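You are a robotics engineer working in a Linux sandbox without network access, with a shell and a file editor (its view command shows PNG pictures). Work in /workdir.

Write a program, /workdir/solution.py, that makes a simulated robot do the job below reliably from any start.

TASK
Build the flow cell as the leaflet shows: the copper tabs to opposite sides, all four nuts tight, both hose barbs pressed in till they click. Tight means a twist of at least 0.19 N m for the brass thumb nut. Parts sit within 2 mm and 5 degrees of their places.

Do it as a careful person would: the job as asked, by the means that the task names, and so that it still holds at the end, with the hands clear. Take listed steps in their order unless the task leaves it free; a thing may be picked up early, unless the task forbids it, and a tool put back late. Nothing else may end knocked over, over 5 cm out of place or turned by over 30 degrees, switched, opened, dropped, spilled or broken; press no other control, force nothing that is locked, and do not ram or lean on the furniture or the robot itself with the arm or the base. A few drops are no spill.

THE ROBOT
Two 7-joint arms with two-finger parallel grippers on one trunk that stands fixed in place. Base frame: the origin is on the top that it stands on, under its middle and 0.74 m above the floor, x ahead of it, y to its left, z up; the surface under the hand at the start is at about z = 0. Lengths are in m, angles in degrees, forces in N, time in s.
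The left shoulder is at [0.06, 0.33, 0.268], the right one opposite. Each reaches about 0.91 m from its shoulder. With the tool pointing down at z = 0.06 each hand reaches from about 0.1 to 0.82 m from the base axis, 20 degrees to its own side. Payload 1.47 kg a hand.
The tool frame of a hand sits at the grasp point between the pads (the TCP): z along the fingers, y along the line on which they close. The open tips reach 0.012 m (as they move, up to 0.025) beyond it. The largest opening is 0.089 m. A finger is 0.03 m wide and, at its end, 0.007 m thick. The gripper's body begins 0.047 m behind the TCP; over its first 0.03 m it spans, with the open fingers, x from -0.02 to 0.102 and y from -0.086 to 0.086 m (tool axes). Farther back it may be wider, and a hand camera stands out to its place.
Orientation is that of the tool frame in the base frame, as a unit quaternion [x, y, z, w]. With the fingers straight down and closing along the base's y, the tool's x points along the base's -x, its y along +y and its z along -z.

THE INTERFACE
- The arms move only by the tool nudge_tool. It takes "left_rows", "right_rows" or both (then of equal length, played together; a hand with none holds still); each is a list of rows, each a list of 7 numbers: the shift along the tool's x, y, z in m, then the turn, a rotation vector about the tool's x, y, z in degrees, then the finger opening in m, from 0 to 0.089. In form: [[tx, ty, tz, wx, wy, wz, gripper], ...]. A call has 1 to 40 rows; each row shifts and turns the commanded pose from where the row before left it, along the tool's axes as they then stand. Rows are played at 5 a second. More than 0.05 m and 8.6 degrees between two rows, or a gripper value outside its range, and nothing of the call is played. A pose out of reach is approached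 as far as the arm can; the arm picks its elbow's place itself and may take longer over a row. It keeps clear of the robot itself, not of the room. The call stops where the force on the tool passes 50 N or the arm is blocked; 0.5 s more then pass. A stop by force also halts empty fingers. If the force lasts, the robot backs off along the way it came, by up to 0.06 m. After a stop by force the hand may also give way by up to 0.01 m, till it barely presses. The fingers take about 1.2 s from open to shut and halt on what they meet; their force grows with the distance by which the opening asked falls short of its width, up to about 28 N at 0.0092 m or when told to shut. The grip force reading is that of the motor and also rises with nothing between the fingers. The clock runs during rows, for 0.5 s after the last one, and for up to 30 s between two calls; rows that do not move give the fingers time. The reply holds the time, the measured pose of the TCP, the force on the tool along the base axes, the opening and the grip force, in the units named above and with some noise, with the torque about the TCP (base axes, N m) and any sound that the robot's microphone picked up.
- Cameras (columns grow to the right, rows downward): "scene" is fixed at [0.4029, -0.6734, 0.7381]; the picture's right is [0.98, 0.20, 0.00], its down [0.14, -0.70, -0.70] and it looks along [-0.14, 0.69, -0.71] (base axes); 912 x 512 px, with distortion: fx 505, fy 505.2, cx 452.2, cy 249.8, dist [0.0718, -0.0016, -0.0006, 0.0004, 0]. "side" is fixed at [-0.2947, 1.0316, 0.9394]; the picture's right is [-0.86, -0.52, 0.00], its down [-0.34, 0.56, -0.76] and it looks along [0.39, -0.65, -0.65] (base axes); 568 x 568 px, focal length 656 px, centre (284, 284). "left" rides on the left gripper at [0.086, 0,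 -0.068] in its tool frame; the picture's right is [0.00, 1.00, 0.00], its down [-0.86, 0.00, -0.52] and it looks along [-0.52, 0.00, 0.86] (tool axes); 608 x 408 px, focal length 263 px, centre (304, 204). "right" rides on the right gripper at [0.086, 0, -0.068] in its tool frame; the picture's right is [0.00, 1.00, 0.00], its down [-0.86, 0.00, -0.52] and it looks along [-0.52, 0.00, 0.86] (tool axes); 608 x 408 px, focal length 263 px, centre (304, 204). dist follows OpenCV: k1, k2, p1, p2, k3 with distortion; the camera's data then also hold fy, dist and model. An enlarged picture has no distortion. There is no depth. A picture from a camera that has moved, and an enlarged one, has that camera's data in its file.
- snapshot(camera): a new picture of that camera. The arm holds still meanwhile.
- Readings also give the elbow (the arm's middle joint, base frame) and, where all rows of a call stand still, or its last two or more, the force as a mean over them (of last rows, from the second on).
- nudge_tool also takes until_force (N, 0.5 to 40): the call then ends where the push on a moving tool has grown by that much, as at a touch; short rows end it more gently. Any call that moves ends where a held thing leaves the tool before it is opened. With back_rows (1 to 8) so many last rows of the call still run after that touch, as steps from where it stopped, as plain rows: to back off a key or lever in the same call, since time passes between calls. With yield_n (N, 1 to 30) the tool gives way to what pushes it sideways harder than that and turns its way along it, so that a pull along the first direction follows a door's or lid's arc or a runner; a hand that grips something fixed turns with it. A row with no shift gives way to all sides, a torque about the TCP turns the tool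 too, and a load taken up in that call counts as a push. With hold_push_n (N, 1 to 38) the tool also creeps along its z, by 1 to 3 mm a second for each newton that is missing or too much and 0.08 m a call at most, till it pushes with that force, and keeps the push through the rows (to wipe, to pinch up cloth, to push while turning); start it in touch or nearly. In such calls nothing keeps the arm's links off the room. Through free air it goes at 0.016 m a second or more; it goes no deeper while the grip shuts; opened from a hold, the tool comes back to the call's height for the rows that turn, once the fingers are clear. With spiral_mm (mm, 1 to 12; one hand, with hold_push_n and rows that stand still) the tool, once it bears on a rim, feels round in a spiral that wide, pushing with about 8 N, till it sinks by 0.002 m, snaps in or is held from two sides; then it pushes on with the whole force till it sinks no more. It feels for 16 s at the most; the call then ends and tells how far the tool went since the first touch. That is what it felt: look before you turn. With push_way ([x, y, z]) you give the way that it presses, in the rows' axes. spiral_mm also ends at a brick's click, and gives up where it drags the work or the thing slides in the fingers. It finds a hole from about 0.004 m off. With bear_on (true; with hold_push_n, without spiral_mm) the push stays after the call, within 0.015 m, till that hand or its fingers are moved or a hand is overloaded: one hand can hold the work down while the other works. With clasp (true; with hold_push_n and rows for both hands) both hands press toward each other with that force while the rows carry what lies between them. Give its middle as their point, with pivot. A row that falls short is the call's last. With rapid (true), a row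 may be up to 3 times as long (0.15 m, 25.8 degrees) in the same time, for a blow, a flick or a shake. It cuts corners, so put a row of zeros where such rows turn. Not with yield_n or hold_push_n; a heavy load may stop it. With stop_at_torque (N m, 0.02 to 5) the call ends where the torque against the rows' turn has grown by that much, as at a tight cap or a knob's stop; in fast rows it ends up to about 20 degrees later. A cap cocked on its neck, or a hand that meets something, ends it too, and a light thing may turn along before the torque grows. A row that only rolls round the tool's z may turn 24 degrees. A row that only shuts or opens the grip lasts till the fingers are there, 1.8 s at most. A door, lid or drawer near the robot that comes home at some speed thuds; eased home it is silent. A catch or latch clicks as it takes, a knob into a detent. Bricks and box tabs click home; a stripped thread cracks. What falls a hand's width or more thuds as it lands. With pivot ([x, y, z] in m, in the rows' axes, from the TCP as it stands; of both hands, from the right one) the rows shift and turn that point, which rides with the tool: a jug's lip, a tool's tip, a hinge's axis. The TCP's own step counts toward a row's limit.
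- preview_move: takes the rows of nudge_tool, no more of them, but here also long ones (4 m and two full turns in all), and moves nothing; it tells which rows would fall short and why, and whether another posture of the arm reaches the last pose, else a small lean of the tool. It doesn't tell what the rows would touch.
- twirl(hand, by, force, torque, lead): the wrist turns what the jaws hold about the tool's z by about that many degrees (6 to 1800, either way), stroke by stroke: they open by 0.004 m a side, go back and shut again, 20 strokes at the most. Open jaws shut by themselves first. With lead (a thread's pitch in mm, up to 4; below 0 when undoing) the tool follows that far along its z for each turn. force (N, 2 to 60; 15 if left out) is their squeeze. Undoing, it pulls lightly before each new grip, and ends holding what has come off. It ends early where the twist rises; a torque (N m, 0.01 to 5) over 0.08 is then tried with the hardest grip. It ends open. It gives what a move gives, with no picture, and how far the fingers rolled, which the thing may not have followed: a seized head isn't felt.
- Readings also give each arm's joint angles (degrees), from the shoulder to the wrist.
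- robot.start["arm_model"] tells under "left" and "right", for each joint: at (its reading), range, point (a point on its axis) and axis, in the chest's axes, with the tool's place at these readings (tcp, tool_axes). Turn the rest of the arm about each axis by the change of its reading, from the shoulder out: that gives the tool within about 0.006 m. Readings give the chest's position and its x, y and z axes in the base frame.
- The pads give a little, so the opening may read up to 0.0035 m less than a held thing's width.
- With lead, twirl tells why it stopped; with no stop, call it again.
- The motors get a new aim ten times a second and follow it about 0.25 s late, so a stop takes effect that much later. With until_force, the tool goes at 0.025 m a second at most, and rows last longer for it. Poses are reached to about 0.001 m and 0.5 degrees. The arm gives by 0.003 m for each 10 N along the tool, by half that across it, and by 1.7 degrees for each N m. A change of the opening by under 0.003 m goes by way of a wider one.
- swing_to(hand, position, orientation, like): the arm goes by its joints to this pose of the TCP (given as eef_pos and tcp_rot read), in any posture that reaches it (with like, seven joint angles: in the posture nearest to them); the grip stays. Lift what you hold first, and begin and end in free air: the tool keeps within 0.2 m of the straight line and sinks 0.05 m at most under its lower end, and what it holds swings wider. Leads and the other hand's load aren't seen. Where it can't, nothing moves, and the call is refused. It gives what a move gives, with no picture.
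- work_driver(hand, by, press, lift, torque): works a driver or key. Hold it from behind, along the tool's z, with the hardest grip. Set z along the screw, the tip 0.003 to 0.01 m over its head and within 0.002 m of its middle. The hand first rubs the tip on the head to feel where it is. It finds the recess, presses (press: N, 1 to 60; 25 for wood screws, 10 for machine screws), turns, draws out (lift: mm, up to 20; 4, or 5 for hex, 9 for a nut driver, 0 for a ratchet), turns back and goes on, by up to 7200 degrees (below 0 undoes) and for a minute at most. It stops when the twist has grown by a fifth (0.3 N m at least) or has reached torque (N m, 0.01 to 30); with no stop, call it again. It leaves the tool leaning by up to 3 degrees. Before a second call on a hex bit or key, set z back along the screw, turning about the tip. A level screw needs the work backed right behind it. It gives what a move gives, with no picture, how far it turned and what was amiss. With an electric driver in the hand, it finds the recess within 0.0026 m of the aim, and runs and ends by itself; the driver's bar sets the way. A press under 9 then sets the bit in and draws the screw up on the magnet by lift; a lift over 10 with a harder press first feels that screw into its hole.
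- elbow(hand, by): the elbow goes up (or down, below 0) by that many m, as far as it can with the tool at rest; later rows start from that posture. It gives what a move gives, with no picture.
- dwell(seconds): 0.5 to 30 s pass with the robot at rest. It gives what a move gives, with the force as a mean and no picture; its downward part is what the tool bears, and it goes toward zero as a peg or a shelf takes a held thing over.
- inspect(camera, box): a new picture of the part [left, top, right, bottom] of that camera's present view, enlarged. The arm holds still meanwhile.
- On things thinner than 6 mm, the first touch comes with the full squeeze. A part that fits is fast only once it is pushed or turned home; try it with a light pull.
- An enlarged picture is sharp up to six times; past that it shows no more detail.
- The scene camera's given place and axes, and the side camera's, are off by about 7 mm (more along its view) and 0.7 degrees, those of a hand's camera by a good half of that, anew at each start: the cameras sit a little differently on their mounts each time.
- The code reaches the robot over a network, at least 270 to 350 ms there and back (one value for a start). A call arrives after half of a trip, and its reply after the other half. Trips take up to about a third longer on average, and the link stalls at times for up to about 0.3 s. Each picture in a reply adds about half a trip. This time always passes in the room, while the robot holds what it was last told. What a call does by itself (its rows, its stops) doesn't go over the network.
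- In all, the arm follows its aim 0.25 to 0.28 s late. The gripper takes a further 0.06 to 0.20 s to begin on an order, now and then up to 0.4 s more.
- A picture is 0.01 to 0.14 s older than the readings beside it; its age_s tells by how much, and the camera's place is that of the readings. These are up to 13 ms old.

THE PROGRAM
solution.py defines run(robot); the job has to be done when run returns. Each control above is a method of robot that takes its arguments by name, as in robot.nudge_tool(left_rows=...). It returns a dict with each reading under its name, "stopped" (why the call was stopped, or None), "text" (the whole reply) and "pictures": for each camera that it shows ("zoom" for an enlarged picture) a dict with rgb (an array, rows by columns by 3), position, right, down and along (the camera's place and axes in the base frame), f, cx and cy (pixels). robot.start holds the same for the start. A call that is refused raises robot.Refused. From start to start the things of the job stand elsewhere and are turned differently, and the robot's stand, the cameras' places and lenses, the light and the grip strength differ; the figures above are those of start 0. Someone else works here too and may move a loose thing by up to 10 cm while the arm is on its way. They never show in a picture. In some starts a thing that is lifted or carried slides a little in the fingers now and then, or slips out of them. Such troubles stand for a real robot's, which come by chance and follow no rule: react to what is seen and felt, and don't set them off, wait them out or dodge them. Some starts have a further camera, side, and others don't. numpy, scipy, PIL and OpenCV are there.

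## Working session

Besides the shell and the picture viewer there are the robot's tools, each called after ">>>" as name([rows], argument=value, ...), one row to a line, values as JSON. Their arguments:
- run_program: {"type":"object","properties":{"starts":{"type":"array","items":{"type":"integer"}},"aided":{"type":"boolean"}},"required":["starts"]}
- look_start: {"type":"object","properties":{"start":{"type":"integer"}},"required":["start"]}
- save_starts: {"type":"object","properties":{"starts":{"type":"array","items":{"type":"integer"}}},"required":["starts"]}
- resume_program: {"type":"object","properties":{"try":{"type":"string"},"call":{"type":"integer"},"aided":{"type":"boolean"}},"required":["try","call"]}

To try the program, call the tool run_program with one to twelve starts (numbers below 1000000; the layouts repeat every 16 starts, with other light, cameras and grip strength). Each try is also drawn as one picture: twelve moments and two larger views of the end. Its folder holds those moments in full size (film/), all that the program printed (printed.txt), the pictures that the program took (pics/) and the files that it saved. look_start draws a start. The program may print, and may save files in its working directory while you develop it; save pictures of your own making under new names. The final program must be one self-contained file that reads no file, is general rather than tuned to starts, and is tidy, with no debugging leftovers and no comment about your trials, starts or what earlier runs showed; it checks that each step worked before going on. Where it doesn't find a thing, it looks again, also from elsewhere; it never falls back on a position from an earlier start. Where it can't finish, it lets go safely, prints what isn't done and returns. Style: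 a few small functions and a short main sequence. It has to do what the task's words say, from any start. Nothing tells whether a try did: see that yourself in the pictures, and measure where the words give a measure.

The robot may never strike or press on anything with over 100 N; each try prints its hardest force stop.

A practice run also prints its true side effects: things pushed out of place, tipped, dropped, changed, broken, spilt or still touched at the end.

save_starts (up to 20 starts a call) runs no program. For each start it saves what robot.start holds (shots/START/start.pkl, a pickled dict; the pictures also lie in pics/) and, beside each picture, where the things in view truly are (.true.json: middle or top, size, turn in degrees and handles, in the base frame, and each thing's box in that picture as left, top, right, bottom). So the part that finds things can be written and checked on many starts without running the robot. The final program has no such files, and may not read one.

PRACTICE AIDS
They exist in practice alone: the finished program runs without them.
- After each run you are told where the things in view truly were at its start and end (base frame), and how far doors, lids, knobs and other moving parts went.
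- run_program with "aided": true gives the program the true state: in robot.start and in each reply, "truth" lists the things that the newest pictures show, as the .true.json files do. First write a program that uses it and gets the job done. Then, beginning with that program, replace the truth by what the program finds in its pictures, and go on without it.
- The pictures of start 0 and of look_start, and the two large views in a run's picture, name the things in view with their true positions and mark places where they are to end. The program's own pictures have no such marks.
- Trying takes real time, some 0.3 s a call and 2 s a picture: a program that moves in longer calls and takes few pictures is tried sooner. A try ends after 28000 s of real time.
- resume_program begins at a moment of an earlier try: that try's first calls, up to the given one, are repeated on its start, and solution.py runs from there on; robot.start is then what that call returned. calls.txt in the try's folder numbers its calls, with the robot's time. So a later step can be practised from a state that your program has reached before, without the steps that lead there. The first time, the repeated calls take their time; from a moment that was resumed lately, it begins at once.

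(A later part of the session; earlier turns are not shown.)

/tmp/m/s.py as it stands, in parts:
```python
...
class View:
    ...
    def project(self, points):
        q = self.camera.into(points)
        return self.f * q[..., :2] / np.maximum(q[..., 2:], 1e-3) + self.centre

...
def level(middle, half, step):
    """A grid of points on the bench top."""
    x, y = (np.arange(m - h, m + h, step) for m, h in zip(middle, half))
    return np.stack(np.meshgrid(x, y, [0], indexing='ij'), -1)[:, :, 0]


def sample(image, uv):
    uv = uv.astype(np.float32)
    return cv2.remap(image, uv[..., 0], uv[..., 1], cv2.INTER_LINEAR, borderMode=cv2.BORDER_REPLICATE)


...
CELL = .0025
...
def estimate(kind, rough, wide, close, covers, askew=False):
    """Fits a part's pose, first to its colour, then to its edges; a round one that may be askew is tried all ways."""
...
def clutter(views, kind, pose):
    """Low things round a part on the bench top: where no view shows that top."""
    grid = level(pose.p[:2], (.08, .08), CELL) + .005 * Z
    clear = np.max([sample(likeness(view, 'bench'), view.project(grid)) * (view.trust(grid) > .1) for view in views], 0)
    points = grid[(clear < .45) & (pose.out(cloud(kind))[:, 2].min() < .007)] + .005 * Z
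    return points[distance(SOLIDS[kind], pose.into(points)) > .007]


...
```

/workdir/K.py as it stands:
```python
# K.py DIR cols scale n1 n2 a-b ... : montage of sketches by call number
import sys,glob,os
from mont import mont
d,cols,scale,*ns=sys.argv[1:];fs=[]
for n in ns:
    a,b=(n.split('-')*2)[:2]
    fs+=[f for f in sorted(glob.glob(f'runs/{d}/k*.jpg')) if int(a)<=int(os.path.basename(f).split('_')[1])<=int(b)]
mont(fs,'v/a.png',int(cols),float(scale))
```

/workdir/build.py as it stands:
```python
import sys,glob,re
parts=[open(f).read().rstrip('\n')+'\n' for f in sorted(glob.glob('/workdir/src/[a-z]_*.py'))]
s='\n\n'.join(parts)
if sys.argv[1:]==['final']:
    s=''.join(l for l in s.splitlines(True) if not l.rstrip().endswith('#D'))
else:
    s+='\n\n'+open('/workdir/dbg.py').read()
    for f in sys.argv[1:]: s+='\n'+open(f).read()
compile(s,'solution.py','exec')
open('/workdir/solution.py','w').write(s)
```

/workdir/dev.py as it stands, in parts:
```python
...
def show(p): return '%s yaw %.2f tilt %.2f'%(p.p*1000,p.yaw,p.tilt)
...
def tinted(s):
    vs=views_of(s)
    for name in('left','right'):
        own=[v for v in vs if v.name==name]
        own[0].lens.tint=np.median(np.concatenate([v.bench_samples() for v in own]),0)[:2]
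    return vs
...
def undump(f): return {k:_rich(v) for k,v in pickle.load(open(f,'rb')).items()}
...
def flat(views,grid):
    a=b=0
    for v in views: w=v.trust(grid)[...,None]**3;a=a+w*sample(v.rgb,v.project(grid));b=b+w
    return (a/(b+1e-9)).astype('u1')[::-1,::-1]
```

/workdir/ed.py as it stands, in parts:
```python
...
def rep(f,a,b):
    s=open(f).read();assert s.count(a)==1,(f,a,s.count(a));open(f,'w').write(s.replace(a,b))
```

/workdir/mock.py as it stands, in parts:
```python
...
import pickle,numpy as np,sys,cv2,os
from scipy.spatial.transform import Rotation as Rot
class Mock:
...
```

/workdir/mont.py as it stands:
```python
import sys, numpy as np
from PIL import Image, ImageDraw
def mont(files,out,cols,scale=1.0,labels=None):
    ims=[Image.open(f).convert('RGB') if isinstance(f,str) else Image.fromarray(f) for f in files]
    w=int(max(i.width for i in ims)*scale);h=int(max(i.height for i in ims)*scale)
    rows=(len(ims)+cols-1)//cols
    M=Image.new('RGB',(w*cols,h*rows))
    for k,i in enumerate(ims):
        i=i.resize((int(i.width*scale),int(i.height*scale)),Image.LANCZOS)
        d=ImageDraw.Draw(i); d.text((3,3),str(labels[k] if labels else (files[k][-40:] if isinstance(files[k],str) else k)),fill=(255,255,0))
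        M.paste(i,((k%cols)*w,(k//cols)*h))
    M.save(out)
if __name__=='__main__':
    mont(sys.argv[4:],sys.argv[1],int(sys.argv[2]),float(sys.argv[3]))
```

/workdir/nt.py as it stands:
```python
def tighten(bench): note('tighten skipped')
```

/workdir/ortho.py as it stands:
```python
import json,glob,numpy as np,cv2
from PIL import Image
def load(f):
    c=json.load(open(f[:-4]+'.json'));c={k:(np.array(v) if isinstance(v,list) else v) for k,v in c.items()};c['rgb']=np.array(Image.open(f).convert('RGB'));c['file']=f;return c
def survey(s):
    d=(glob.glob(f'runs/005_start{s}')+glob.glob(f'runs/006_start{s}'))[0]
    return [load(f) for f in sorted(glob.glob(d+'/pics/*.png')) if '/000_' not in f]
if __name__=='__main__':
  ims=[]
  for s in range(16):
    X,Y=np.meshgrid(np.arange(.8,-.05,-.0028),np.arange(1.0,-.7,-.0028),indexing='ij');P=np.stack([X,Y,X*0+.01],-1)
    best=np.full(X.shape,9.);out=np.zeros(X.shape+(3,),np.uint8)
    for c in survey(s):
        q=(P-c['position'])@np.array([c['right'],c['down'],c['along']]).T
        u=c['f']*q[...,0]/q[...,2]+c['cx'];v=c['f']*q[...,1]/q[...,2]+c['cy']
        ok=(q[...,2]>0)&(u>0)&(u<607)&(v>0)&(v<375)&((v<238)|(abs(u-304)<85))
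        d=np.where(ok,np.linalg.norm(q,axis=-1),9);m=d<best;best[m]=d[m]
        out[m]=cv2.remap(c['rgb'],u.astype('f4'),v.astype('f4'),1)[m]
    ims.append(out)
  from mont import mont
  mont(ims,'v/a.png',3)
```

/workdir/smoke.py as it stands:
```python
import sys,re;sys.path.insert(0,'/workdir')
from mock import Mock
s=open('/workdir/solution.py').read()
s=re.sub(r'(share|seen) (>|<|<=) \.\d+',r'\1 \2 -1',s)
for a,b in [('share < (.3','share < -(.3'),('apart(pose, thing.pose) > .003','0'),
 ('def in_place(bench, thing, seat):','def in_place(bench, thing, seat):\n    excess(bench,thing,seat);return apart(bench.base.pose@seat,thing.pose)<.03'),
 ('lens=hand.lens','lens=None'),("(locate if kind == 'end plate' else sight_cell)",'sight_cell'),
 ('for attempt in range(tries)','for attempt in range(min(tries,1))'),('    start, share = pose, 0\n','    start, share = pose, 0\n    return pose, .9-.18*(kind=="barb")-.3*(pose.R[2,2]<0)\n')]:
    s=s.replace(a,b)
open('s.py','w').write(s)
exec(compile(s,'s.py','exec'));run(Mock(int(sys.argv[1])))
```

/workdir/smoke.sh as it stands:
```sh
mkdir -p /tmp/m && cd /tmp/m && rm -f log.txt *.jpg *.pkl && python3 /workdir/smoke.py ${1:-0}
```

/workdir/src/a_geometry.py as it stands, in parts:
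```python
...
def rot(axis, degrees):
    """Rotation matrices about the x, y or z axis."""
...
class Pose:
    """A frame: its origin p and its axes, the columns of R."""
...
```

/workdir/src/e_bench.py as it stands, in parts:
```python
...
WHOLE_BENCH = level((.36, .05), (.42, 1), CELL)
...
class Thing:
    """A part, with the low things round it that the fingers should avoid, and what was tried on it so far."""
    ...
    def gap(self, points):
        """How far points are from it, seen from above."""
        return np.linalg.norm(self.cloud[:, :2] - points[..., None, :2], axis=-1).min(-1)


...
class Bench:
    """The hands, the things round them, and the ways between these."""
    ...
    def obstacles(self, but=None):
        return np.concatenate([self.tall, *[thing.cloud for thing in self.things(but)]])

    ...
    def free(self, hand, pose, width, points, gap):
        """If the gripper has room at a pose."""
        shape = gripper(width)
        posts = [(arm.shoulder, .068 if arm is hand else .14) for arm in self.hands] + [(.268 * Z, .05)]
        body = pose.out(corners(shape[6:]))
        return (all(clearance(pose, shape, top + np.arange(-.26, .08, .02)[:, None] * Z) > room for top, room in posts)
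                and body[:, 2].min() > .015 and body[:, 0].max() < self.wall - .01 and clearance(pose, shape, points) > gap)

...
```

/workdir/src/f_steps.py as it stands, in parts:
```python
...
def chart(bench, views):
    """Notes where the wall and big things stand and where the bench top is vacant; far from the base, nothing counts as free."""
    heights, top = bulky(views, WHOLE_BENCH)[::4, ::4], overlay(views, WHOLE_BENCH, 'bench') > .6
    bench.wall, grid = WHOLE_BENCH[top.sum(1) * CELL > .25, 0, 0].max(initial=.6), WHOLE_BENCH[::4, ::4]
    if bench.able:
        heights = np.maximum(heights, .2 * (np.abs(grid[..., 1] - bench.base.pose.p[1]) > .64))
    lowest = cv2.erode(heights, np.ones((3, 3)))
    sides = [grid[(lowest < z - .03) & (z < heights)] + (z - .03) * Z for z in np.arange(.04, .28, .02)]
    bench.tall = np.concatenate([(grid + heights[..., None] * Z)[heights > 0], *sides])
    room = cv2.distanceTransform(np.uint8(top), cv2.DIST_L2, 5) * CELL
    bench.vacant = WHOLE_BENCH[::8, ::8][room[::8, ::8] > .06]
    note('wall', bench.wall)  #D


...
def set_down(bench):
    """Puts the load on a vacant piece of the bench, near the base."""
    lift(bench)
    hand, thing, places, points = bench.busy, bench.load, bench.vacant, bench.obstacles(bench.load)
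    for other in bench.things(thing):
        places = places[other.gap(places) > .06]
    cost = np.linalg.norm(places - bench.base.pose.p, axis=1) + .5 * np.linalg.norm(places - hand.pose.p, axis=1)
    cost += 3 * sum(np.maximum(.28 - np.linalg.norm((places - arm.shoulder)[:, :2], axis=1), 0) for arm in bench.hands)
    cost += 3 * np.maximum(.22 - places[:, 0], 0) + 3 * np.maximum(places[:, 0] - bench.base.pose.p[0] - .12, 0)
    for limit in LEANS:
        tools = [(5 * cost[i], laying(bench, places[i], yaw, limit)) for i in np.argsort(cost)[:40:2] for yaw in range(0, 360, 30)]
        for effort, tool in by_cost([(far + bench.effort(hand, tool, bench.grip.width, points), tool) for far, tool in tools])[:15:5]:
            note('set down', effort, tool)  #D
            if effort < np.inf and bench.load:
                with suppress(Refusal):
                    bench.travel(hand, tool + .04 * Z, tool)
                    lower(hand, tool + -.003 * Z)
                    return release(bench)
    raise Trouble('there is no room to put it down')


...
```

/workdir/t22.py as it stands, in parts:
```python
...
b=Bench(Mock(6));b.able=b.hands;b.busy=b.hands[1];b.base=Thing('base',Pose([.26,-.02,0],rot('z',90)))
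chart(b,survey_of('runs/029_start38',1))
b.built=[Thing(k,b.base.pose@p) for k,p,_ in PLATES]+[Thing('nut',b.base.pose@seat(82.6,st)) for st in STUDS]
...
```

```bash
cd /workdir && grep " wall " runs/029_start38/log.txt; sed -i "s/survey_of('runs\/029_start38',1)/survey_of('runs\/029_start38',2)/" t22.py; python3 t22.py
```

```text
46 72s wall 0.683
79 146s wall 0.685
161 311s wall 0.685
161 311s wall 0.685
680 1339s wall 0.685
680 1339s wall 0.685
tall near [(0.1, np.float64(0.0)), (0.15, np.float64(0.0)), (0.2, np.float64(0.0)), (0.25, np.float64(0.09599999785423279)), (0.3, np.float64(0.21599999070167542))]
505 [ 492.98 -264.1     5.89] yaw 175.74 tilt 88.85 [-1.    0.   -0.02] 0.7704918032786885 148
   low -0.8 snag 0.0 [(inf, np.False_, np.float64(0.7)), (inf, np.False_, np.float64(0.7))]
   low -1.2 snag 0.0 [(inf, np.False_, np.float64(1.2)), (np.float64(0.2), np.False_, np.float64(1.1))]
   -> right 8.015625 False
609 [ 376.14 -521.75    6.89] yaw -145.79 tilt 89.63 [-1.    0.    0.01] 0.746031746031746 81
   low 0.7 snag 6.6 [(inf, np.False_, np.float64(0.7)), (np.float64(0.9), np.False_, np.float64(0.7))]
   low 0.9 snag 6.9 [(inf, np.True_, np.float64(1.2)), (np.float64(0.2), np.True_, np.float64(1.1))]
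   -> right 1 True
694 [ 356.94 -513.76    6.32] yaw -108.22 tilt 89.54 [-1.    0.    0.01] 0.7794117647058824 107
   low 0.1 snag 5.9 [(inf, np.False_, np.float64(0.7)), (np.float64(0.8), np.False_, np.float64(0.7))]
   low 0.4 snag 5.1 [(inf, np.False_, np.float64(1.2)), (np.float64(0.2), np.False_, np.float64(1.1))]
   -> right 8.015625 False
724 [379.45  19.28   7.24] yaw -90.17 tilt 89.74 [-1.  0.  0.] 0.7833935018050542 434
   low 1.0 snag 0.0 [(inf, np.False_, np.float64(0.7)), (np.float64(1.3), np.False_, np.float64(0.7))]
   low 1.2 snag 0.0 [(np.float64(0.2), np.False_, np.float64(1.2)), (np.float64(0.2), np.False_, np.float64(1.1))]
   -> right 5.357577946352206 False
```

```bash
cd /workdir && python3 K.py 029_start44 3 1.0 134-137 179-179; cat > t23.py <<'EOF'
from dev import *
import sys
d=undump(sys.argv[1]);kind=sys.argv[2]
pose,sh=estimate(kind,d['rough'],d['wide'][-3:],d['close'][-3:],d['covers'])
sn=clutter(d['wide'],kind,pose);print(show(pose),sh,len(sn))
G=level(pose.p[:2],(.08,.08),.0004)+.005*Z
ims=[]
for v in d['wide']:
    im=sample(v.rgb,v.project(G)).copy()
    for p in sn: i,j=((p-G[0,0])[:2]/.0004).astype(int);im[i:i+2,j:j+2]=(255,0,0)
    ims.append(im)
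mont(ims,'v/b.png',3,1.3)
EOF
python3 t23.py runs/029_start44/d0134_graphite.pkl graphite; python3 mont.py v/c.png 1 1 v/a.png v/b.png
```

```text
[483.67 405.95  -0.23] yaw 94.35 tilt 0.00 0.8829787234042553 1162
```

View /workdir/v/c.png

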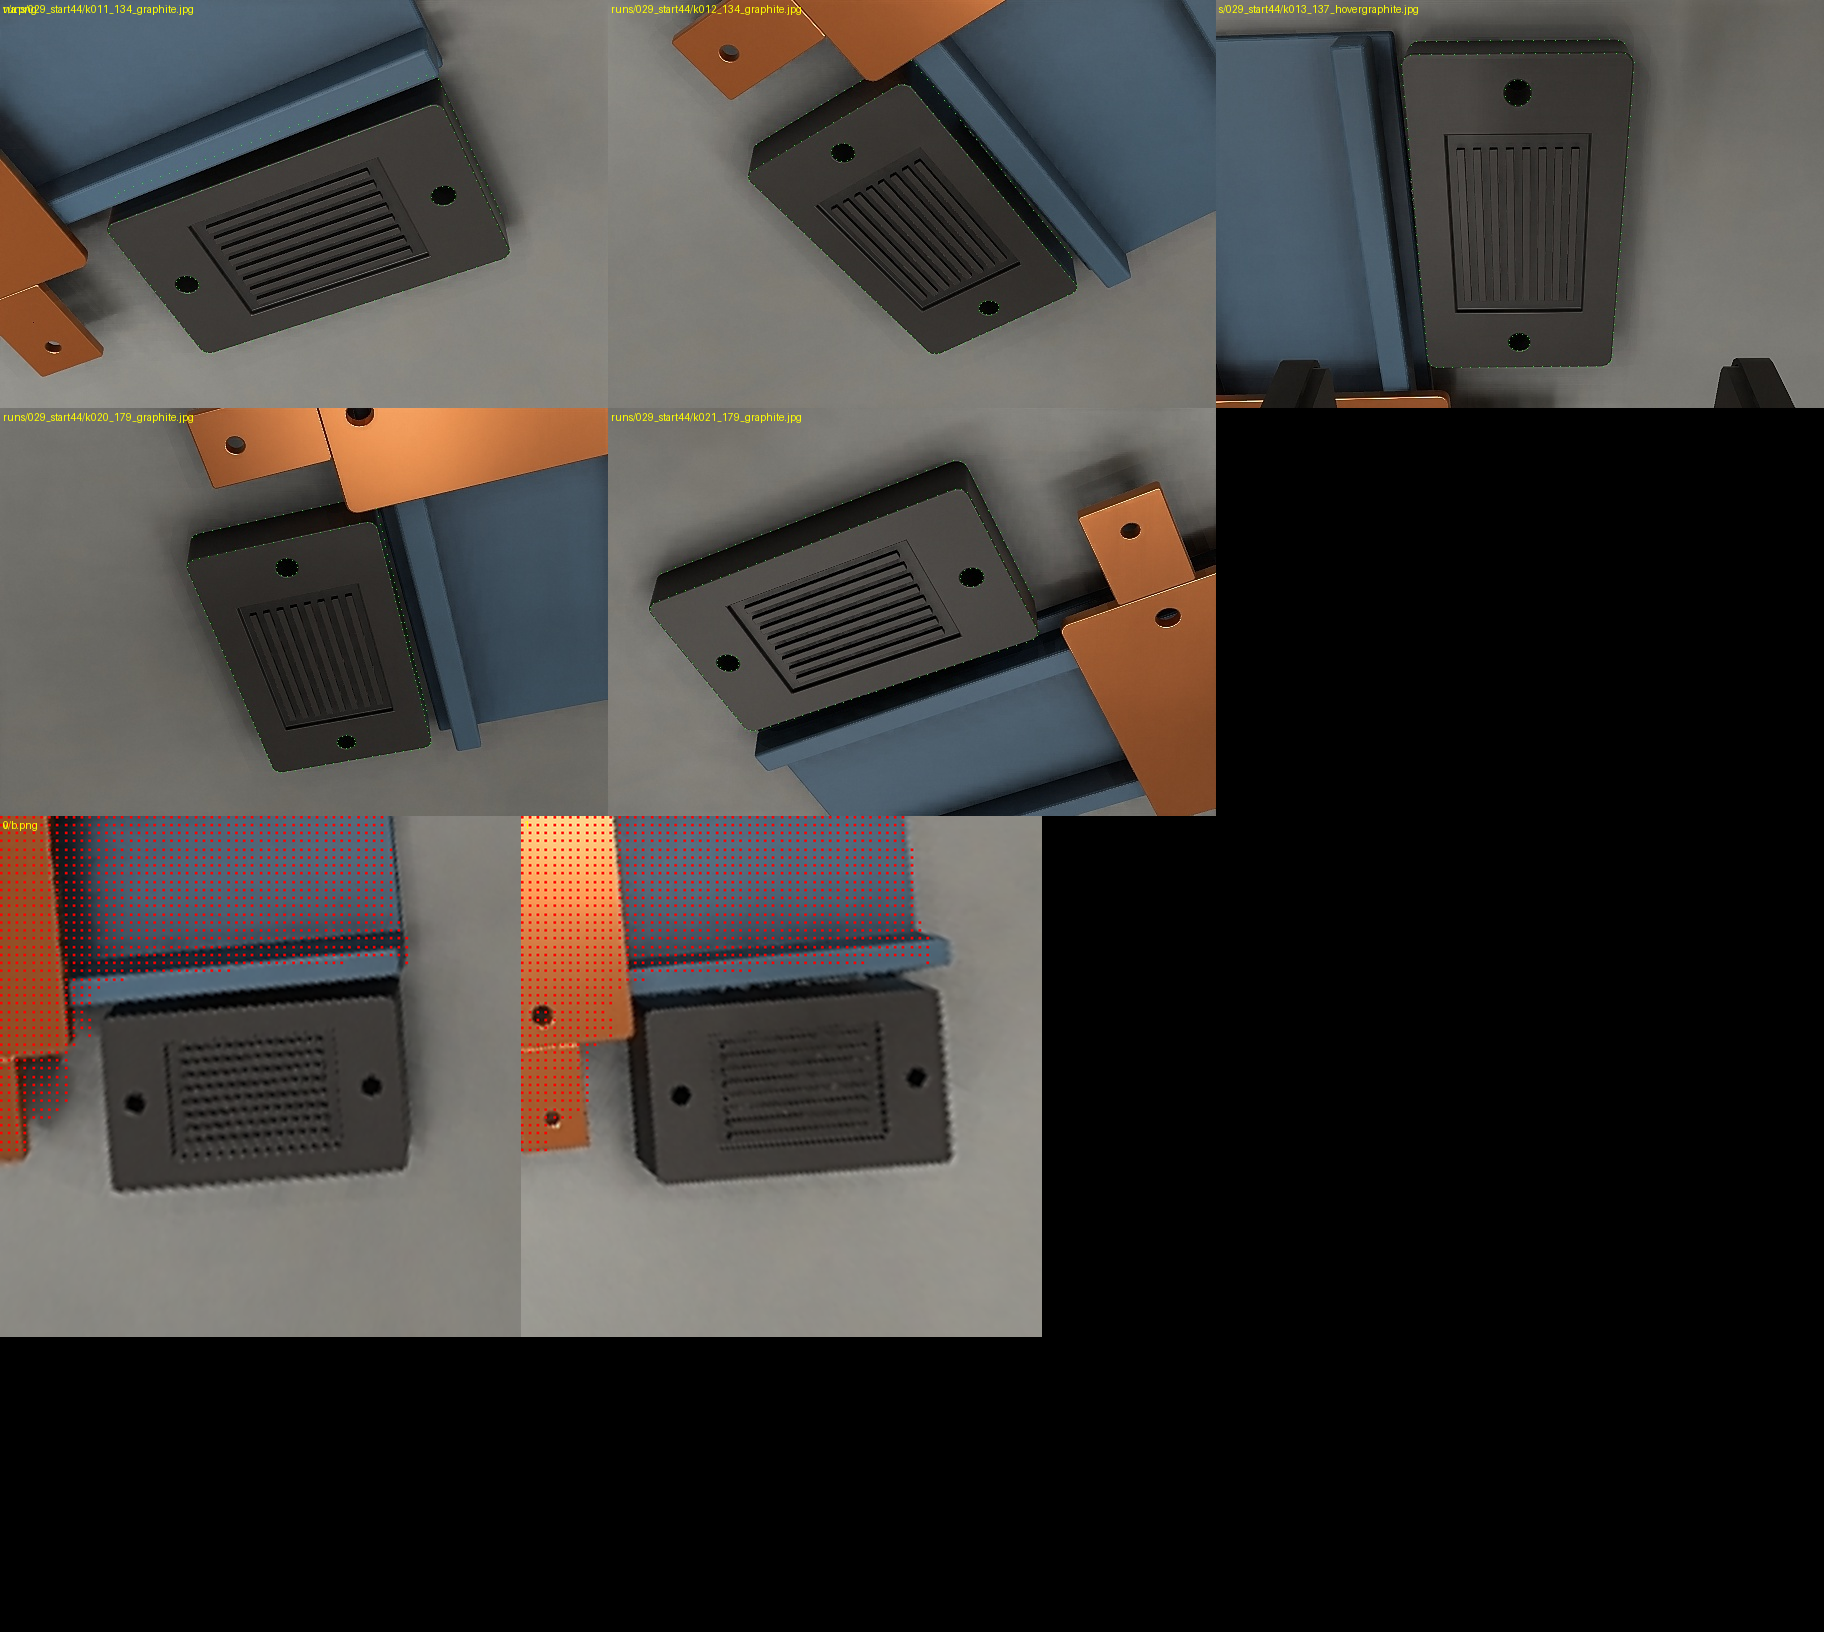

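```bash
cd /workdir && python3 - <<'EOF'
from ed import *
rep('src/f_steps.py',"""    room = cv2.distanceTransform(np.uint8(top), cv2.DIST_L2, 5) * CELL
""","""    blots = cv2.connectedComponents(np.uint8(~top))[1]
    room = cv2.distanceTransform(np.uint8(top | (np.bincount(blots.ravel())[blots] < 400)), cv2.DIST_L2, 5) * CELL
""")
rep('src/f_steps.py','''"""Notes where the wall and big things stand and where the bench top is vacant; far from the base, nothing counts as free."""''',
'''"""Notes the wall, big things, and where the bench top has small parts at most; far from the base, nothing counts as free."""''')
rep('src/f_steps.py',"""    cost += 3 * np.maximum(.22 - places[:, 0], 0) + 3 * np.maximum(places[:, 0] - bench.base.pose.p[0] - .12, 0)
""","""    cost += 3 * np.maximum(.22 - places[:, 0], 0) + 3 * np.maximum(places[:, 0] - bench.base.pose.p[0] - .12, 0)
    cost += 3 * np.maximum(.14 - KDTree(points[points[:, 2] > .05, :2]).query(places[:, :2])[0], 0)
""")
rep('src/a_geometry.py',"from scipy.spatial.transform import Rotation","from scipy.spatial import KDTree\nfrom scipy.spatial.transform import Rotation")
EOF
cat > t24.py <<'EOF'
from dev import *
from mock import Mock
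BASE={0:(.31,.08),1:(.31,.28),2:(.31,.28),3:(.31,-.12),4:(.26,.08),5:(.31,.18),10:(.31,.18),6:(.26,-.02),7:(.31,-.02),11:(.31,-.02),8:(.31,.48),15:(.31,.48),9:(.26,.33),12:(.31,-.02),13:(.31,-.02),14:(.31,.38)}
ims=[]
for s in (0,3,6,8,9,12):
    b=Bench(Mock(s));b.able=b.hands;b.base=Thing('base',Pose([*BASE[s],0],rot('z',90)));vs=tinted(s);chart(b,vs)
    im=np.uint8(flat(vs,WHOLE_BENCH)).copy()
    pts=b.obstacles();pl=b.vacant[b.base.gap(b.vacant)>.06]
    cost=1.5*np.linalg.norm(pl-b.base.pose.p,axis=1)+3*sum(np.maximum(.28-np.linalg.norm((pl-a.shoulder)[:,:2],axis=1),0) for a in b.hands)
    cost+=3*np.maximum(.22-pl[:,0],0)+3*np.maximum(pl[:,0]-b.base.pose.p[0]-.12,0)+3*np.maximum(.14-KDTree(pts[pts[:,2]>.05,:2]).query(pl[:,:2])[0],0)
    for k,i in enumerate(np.argsort(cost)):
        u,v=((pl[i]-WHOLE_BENCH[0,0])[:2]/CELL).round().astype(int);im[u-1:u+2,v-1:v+2]=(255,0,0) if k<20 else (0,255,0)
    ims.append(im)
mont(ims,'v/a.png',2,1.1)
EOF
python3 t24.py
```

```text
(no output)
```

View /workdir/v/a.png

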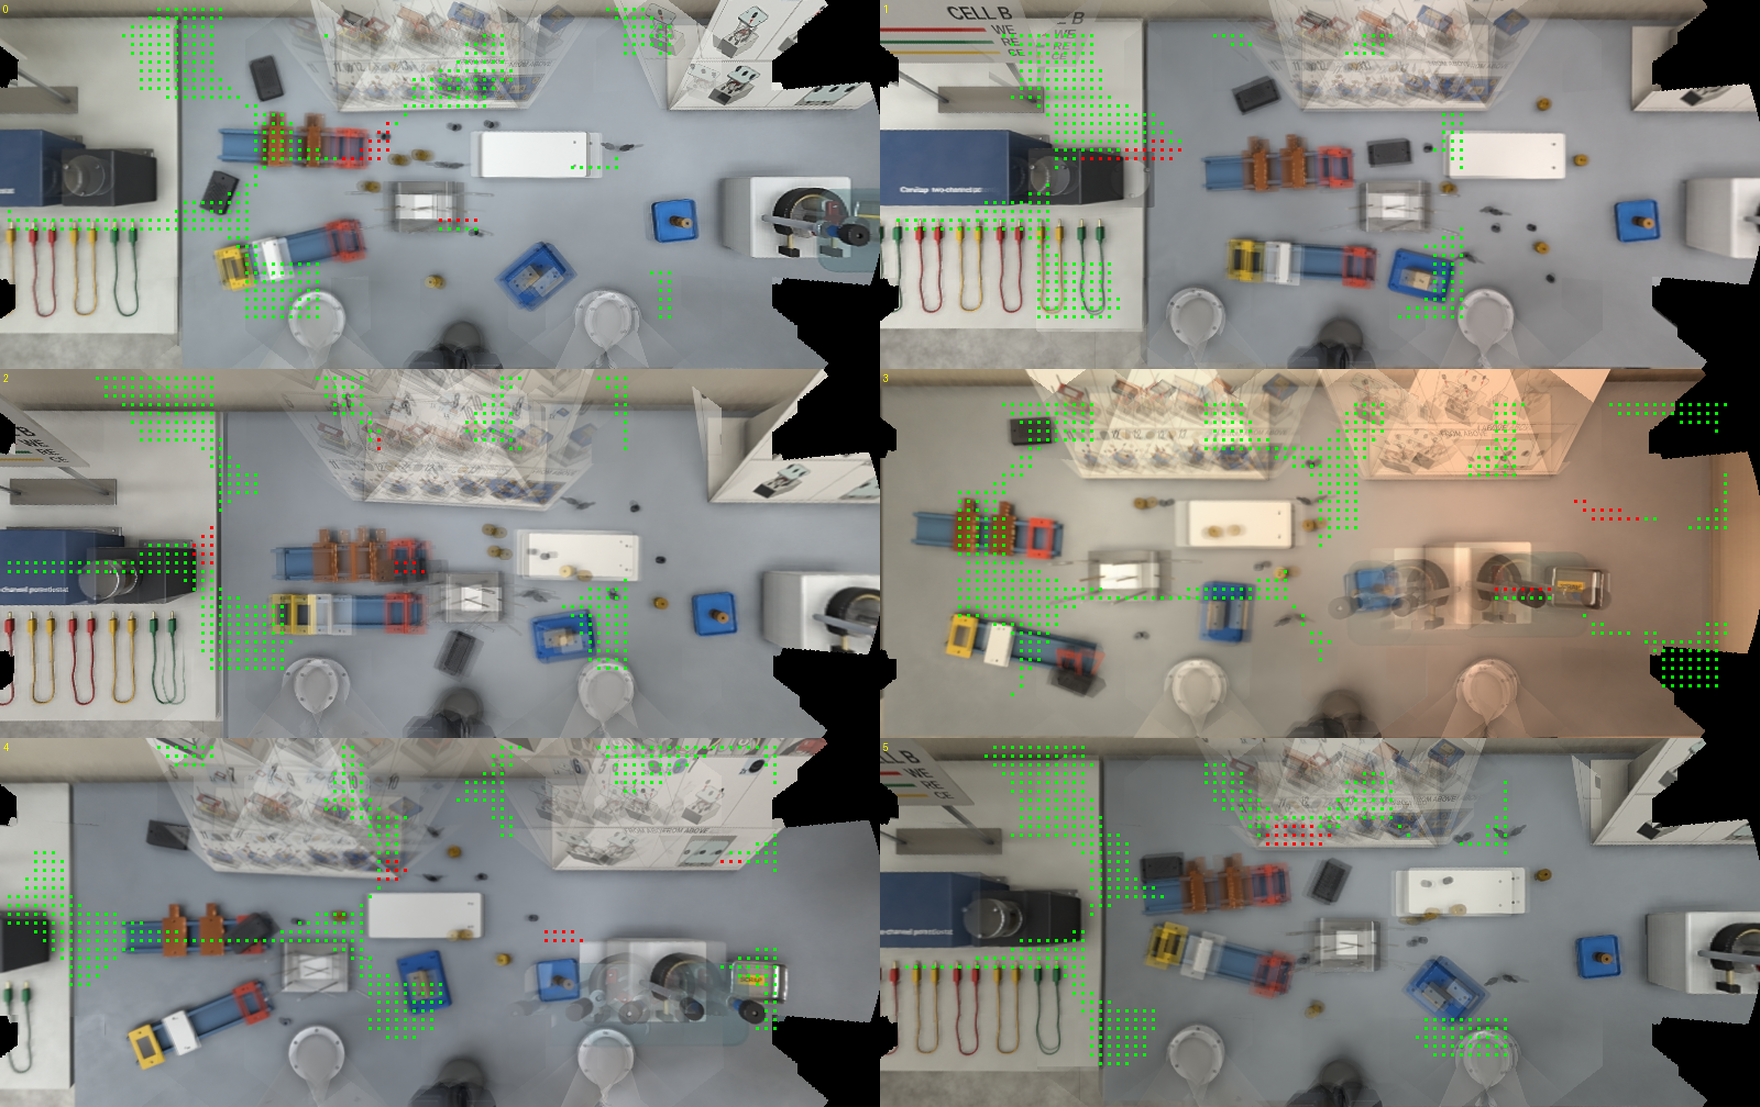

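```bash
cd /workdir && sed -i 's/im=np.uint8(flat(vs,WHOLE_BENCH)).copy()/im=np.uint8(flat(vs,WHOLE_BENCH))[::-1,::-1].copy()/; s/ims.append(im)/ims.append(im[::-1,::-1].copy())/; s/,2,1.1)/,2,.9)/' t24.py && python3 t24.py
```

```text
(no output)
```

View /workdir/v/a.png

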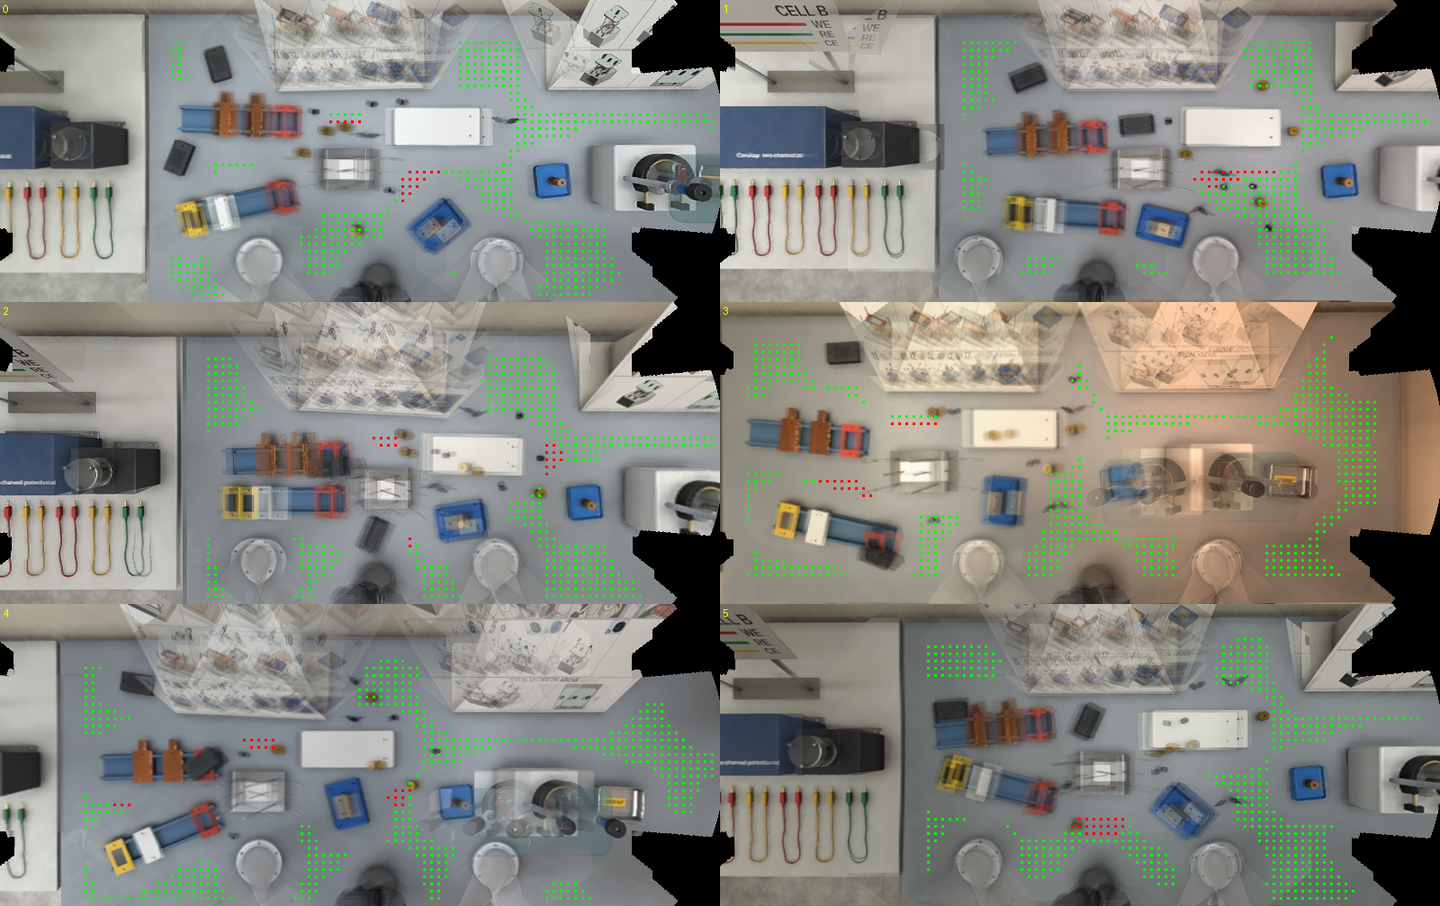

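```bash
cd /workdir && python3 build.py nt.py && sh smoke.sh 0 2>&1 | tail -2; for s in 33 38 44; do head -1 runs/029_start$s/clock.txt; tail -1 runs/029_start$s/clock.txt; done; python3 build.py final && cp solution.py final_v5.py; python3 build.py; rm -rf src_v5; cp -r src src_v5
```

```text
putting in the washer: it is not where it seemed to be
The flow cell is built.
1 preview_move 0.00 1797921501.20 0.33
607 nudge_tool 1135.60 1797922953.09 133.49
1 preview_move 0.00 1797921497.53 0.34
743 nudge_tool 1493.80 1797923304.13 204.77
1 preview_move 0.00 1797921500.70 0.47
639 nudge_tool 1229.80 1797923001.23 137.76
```

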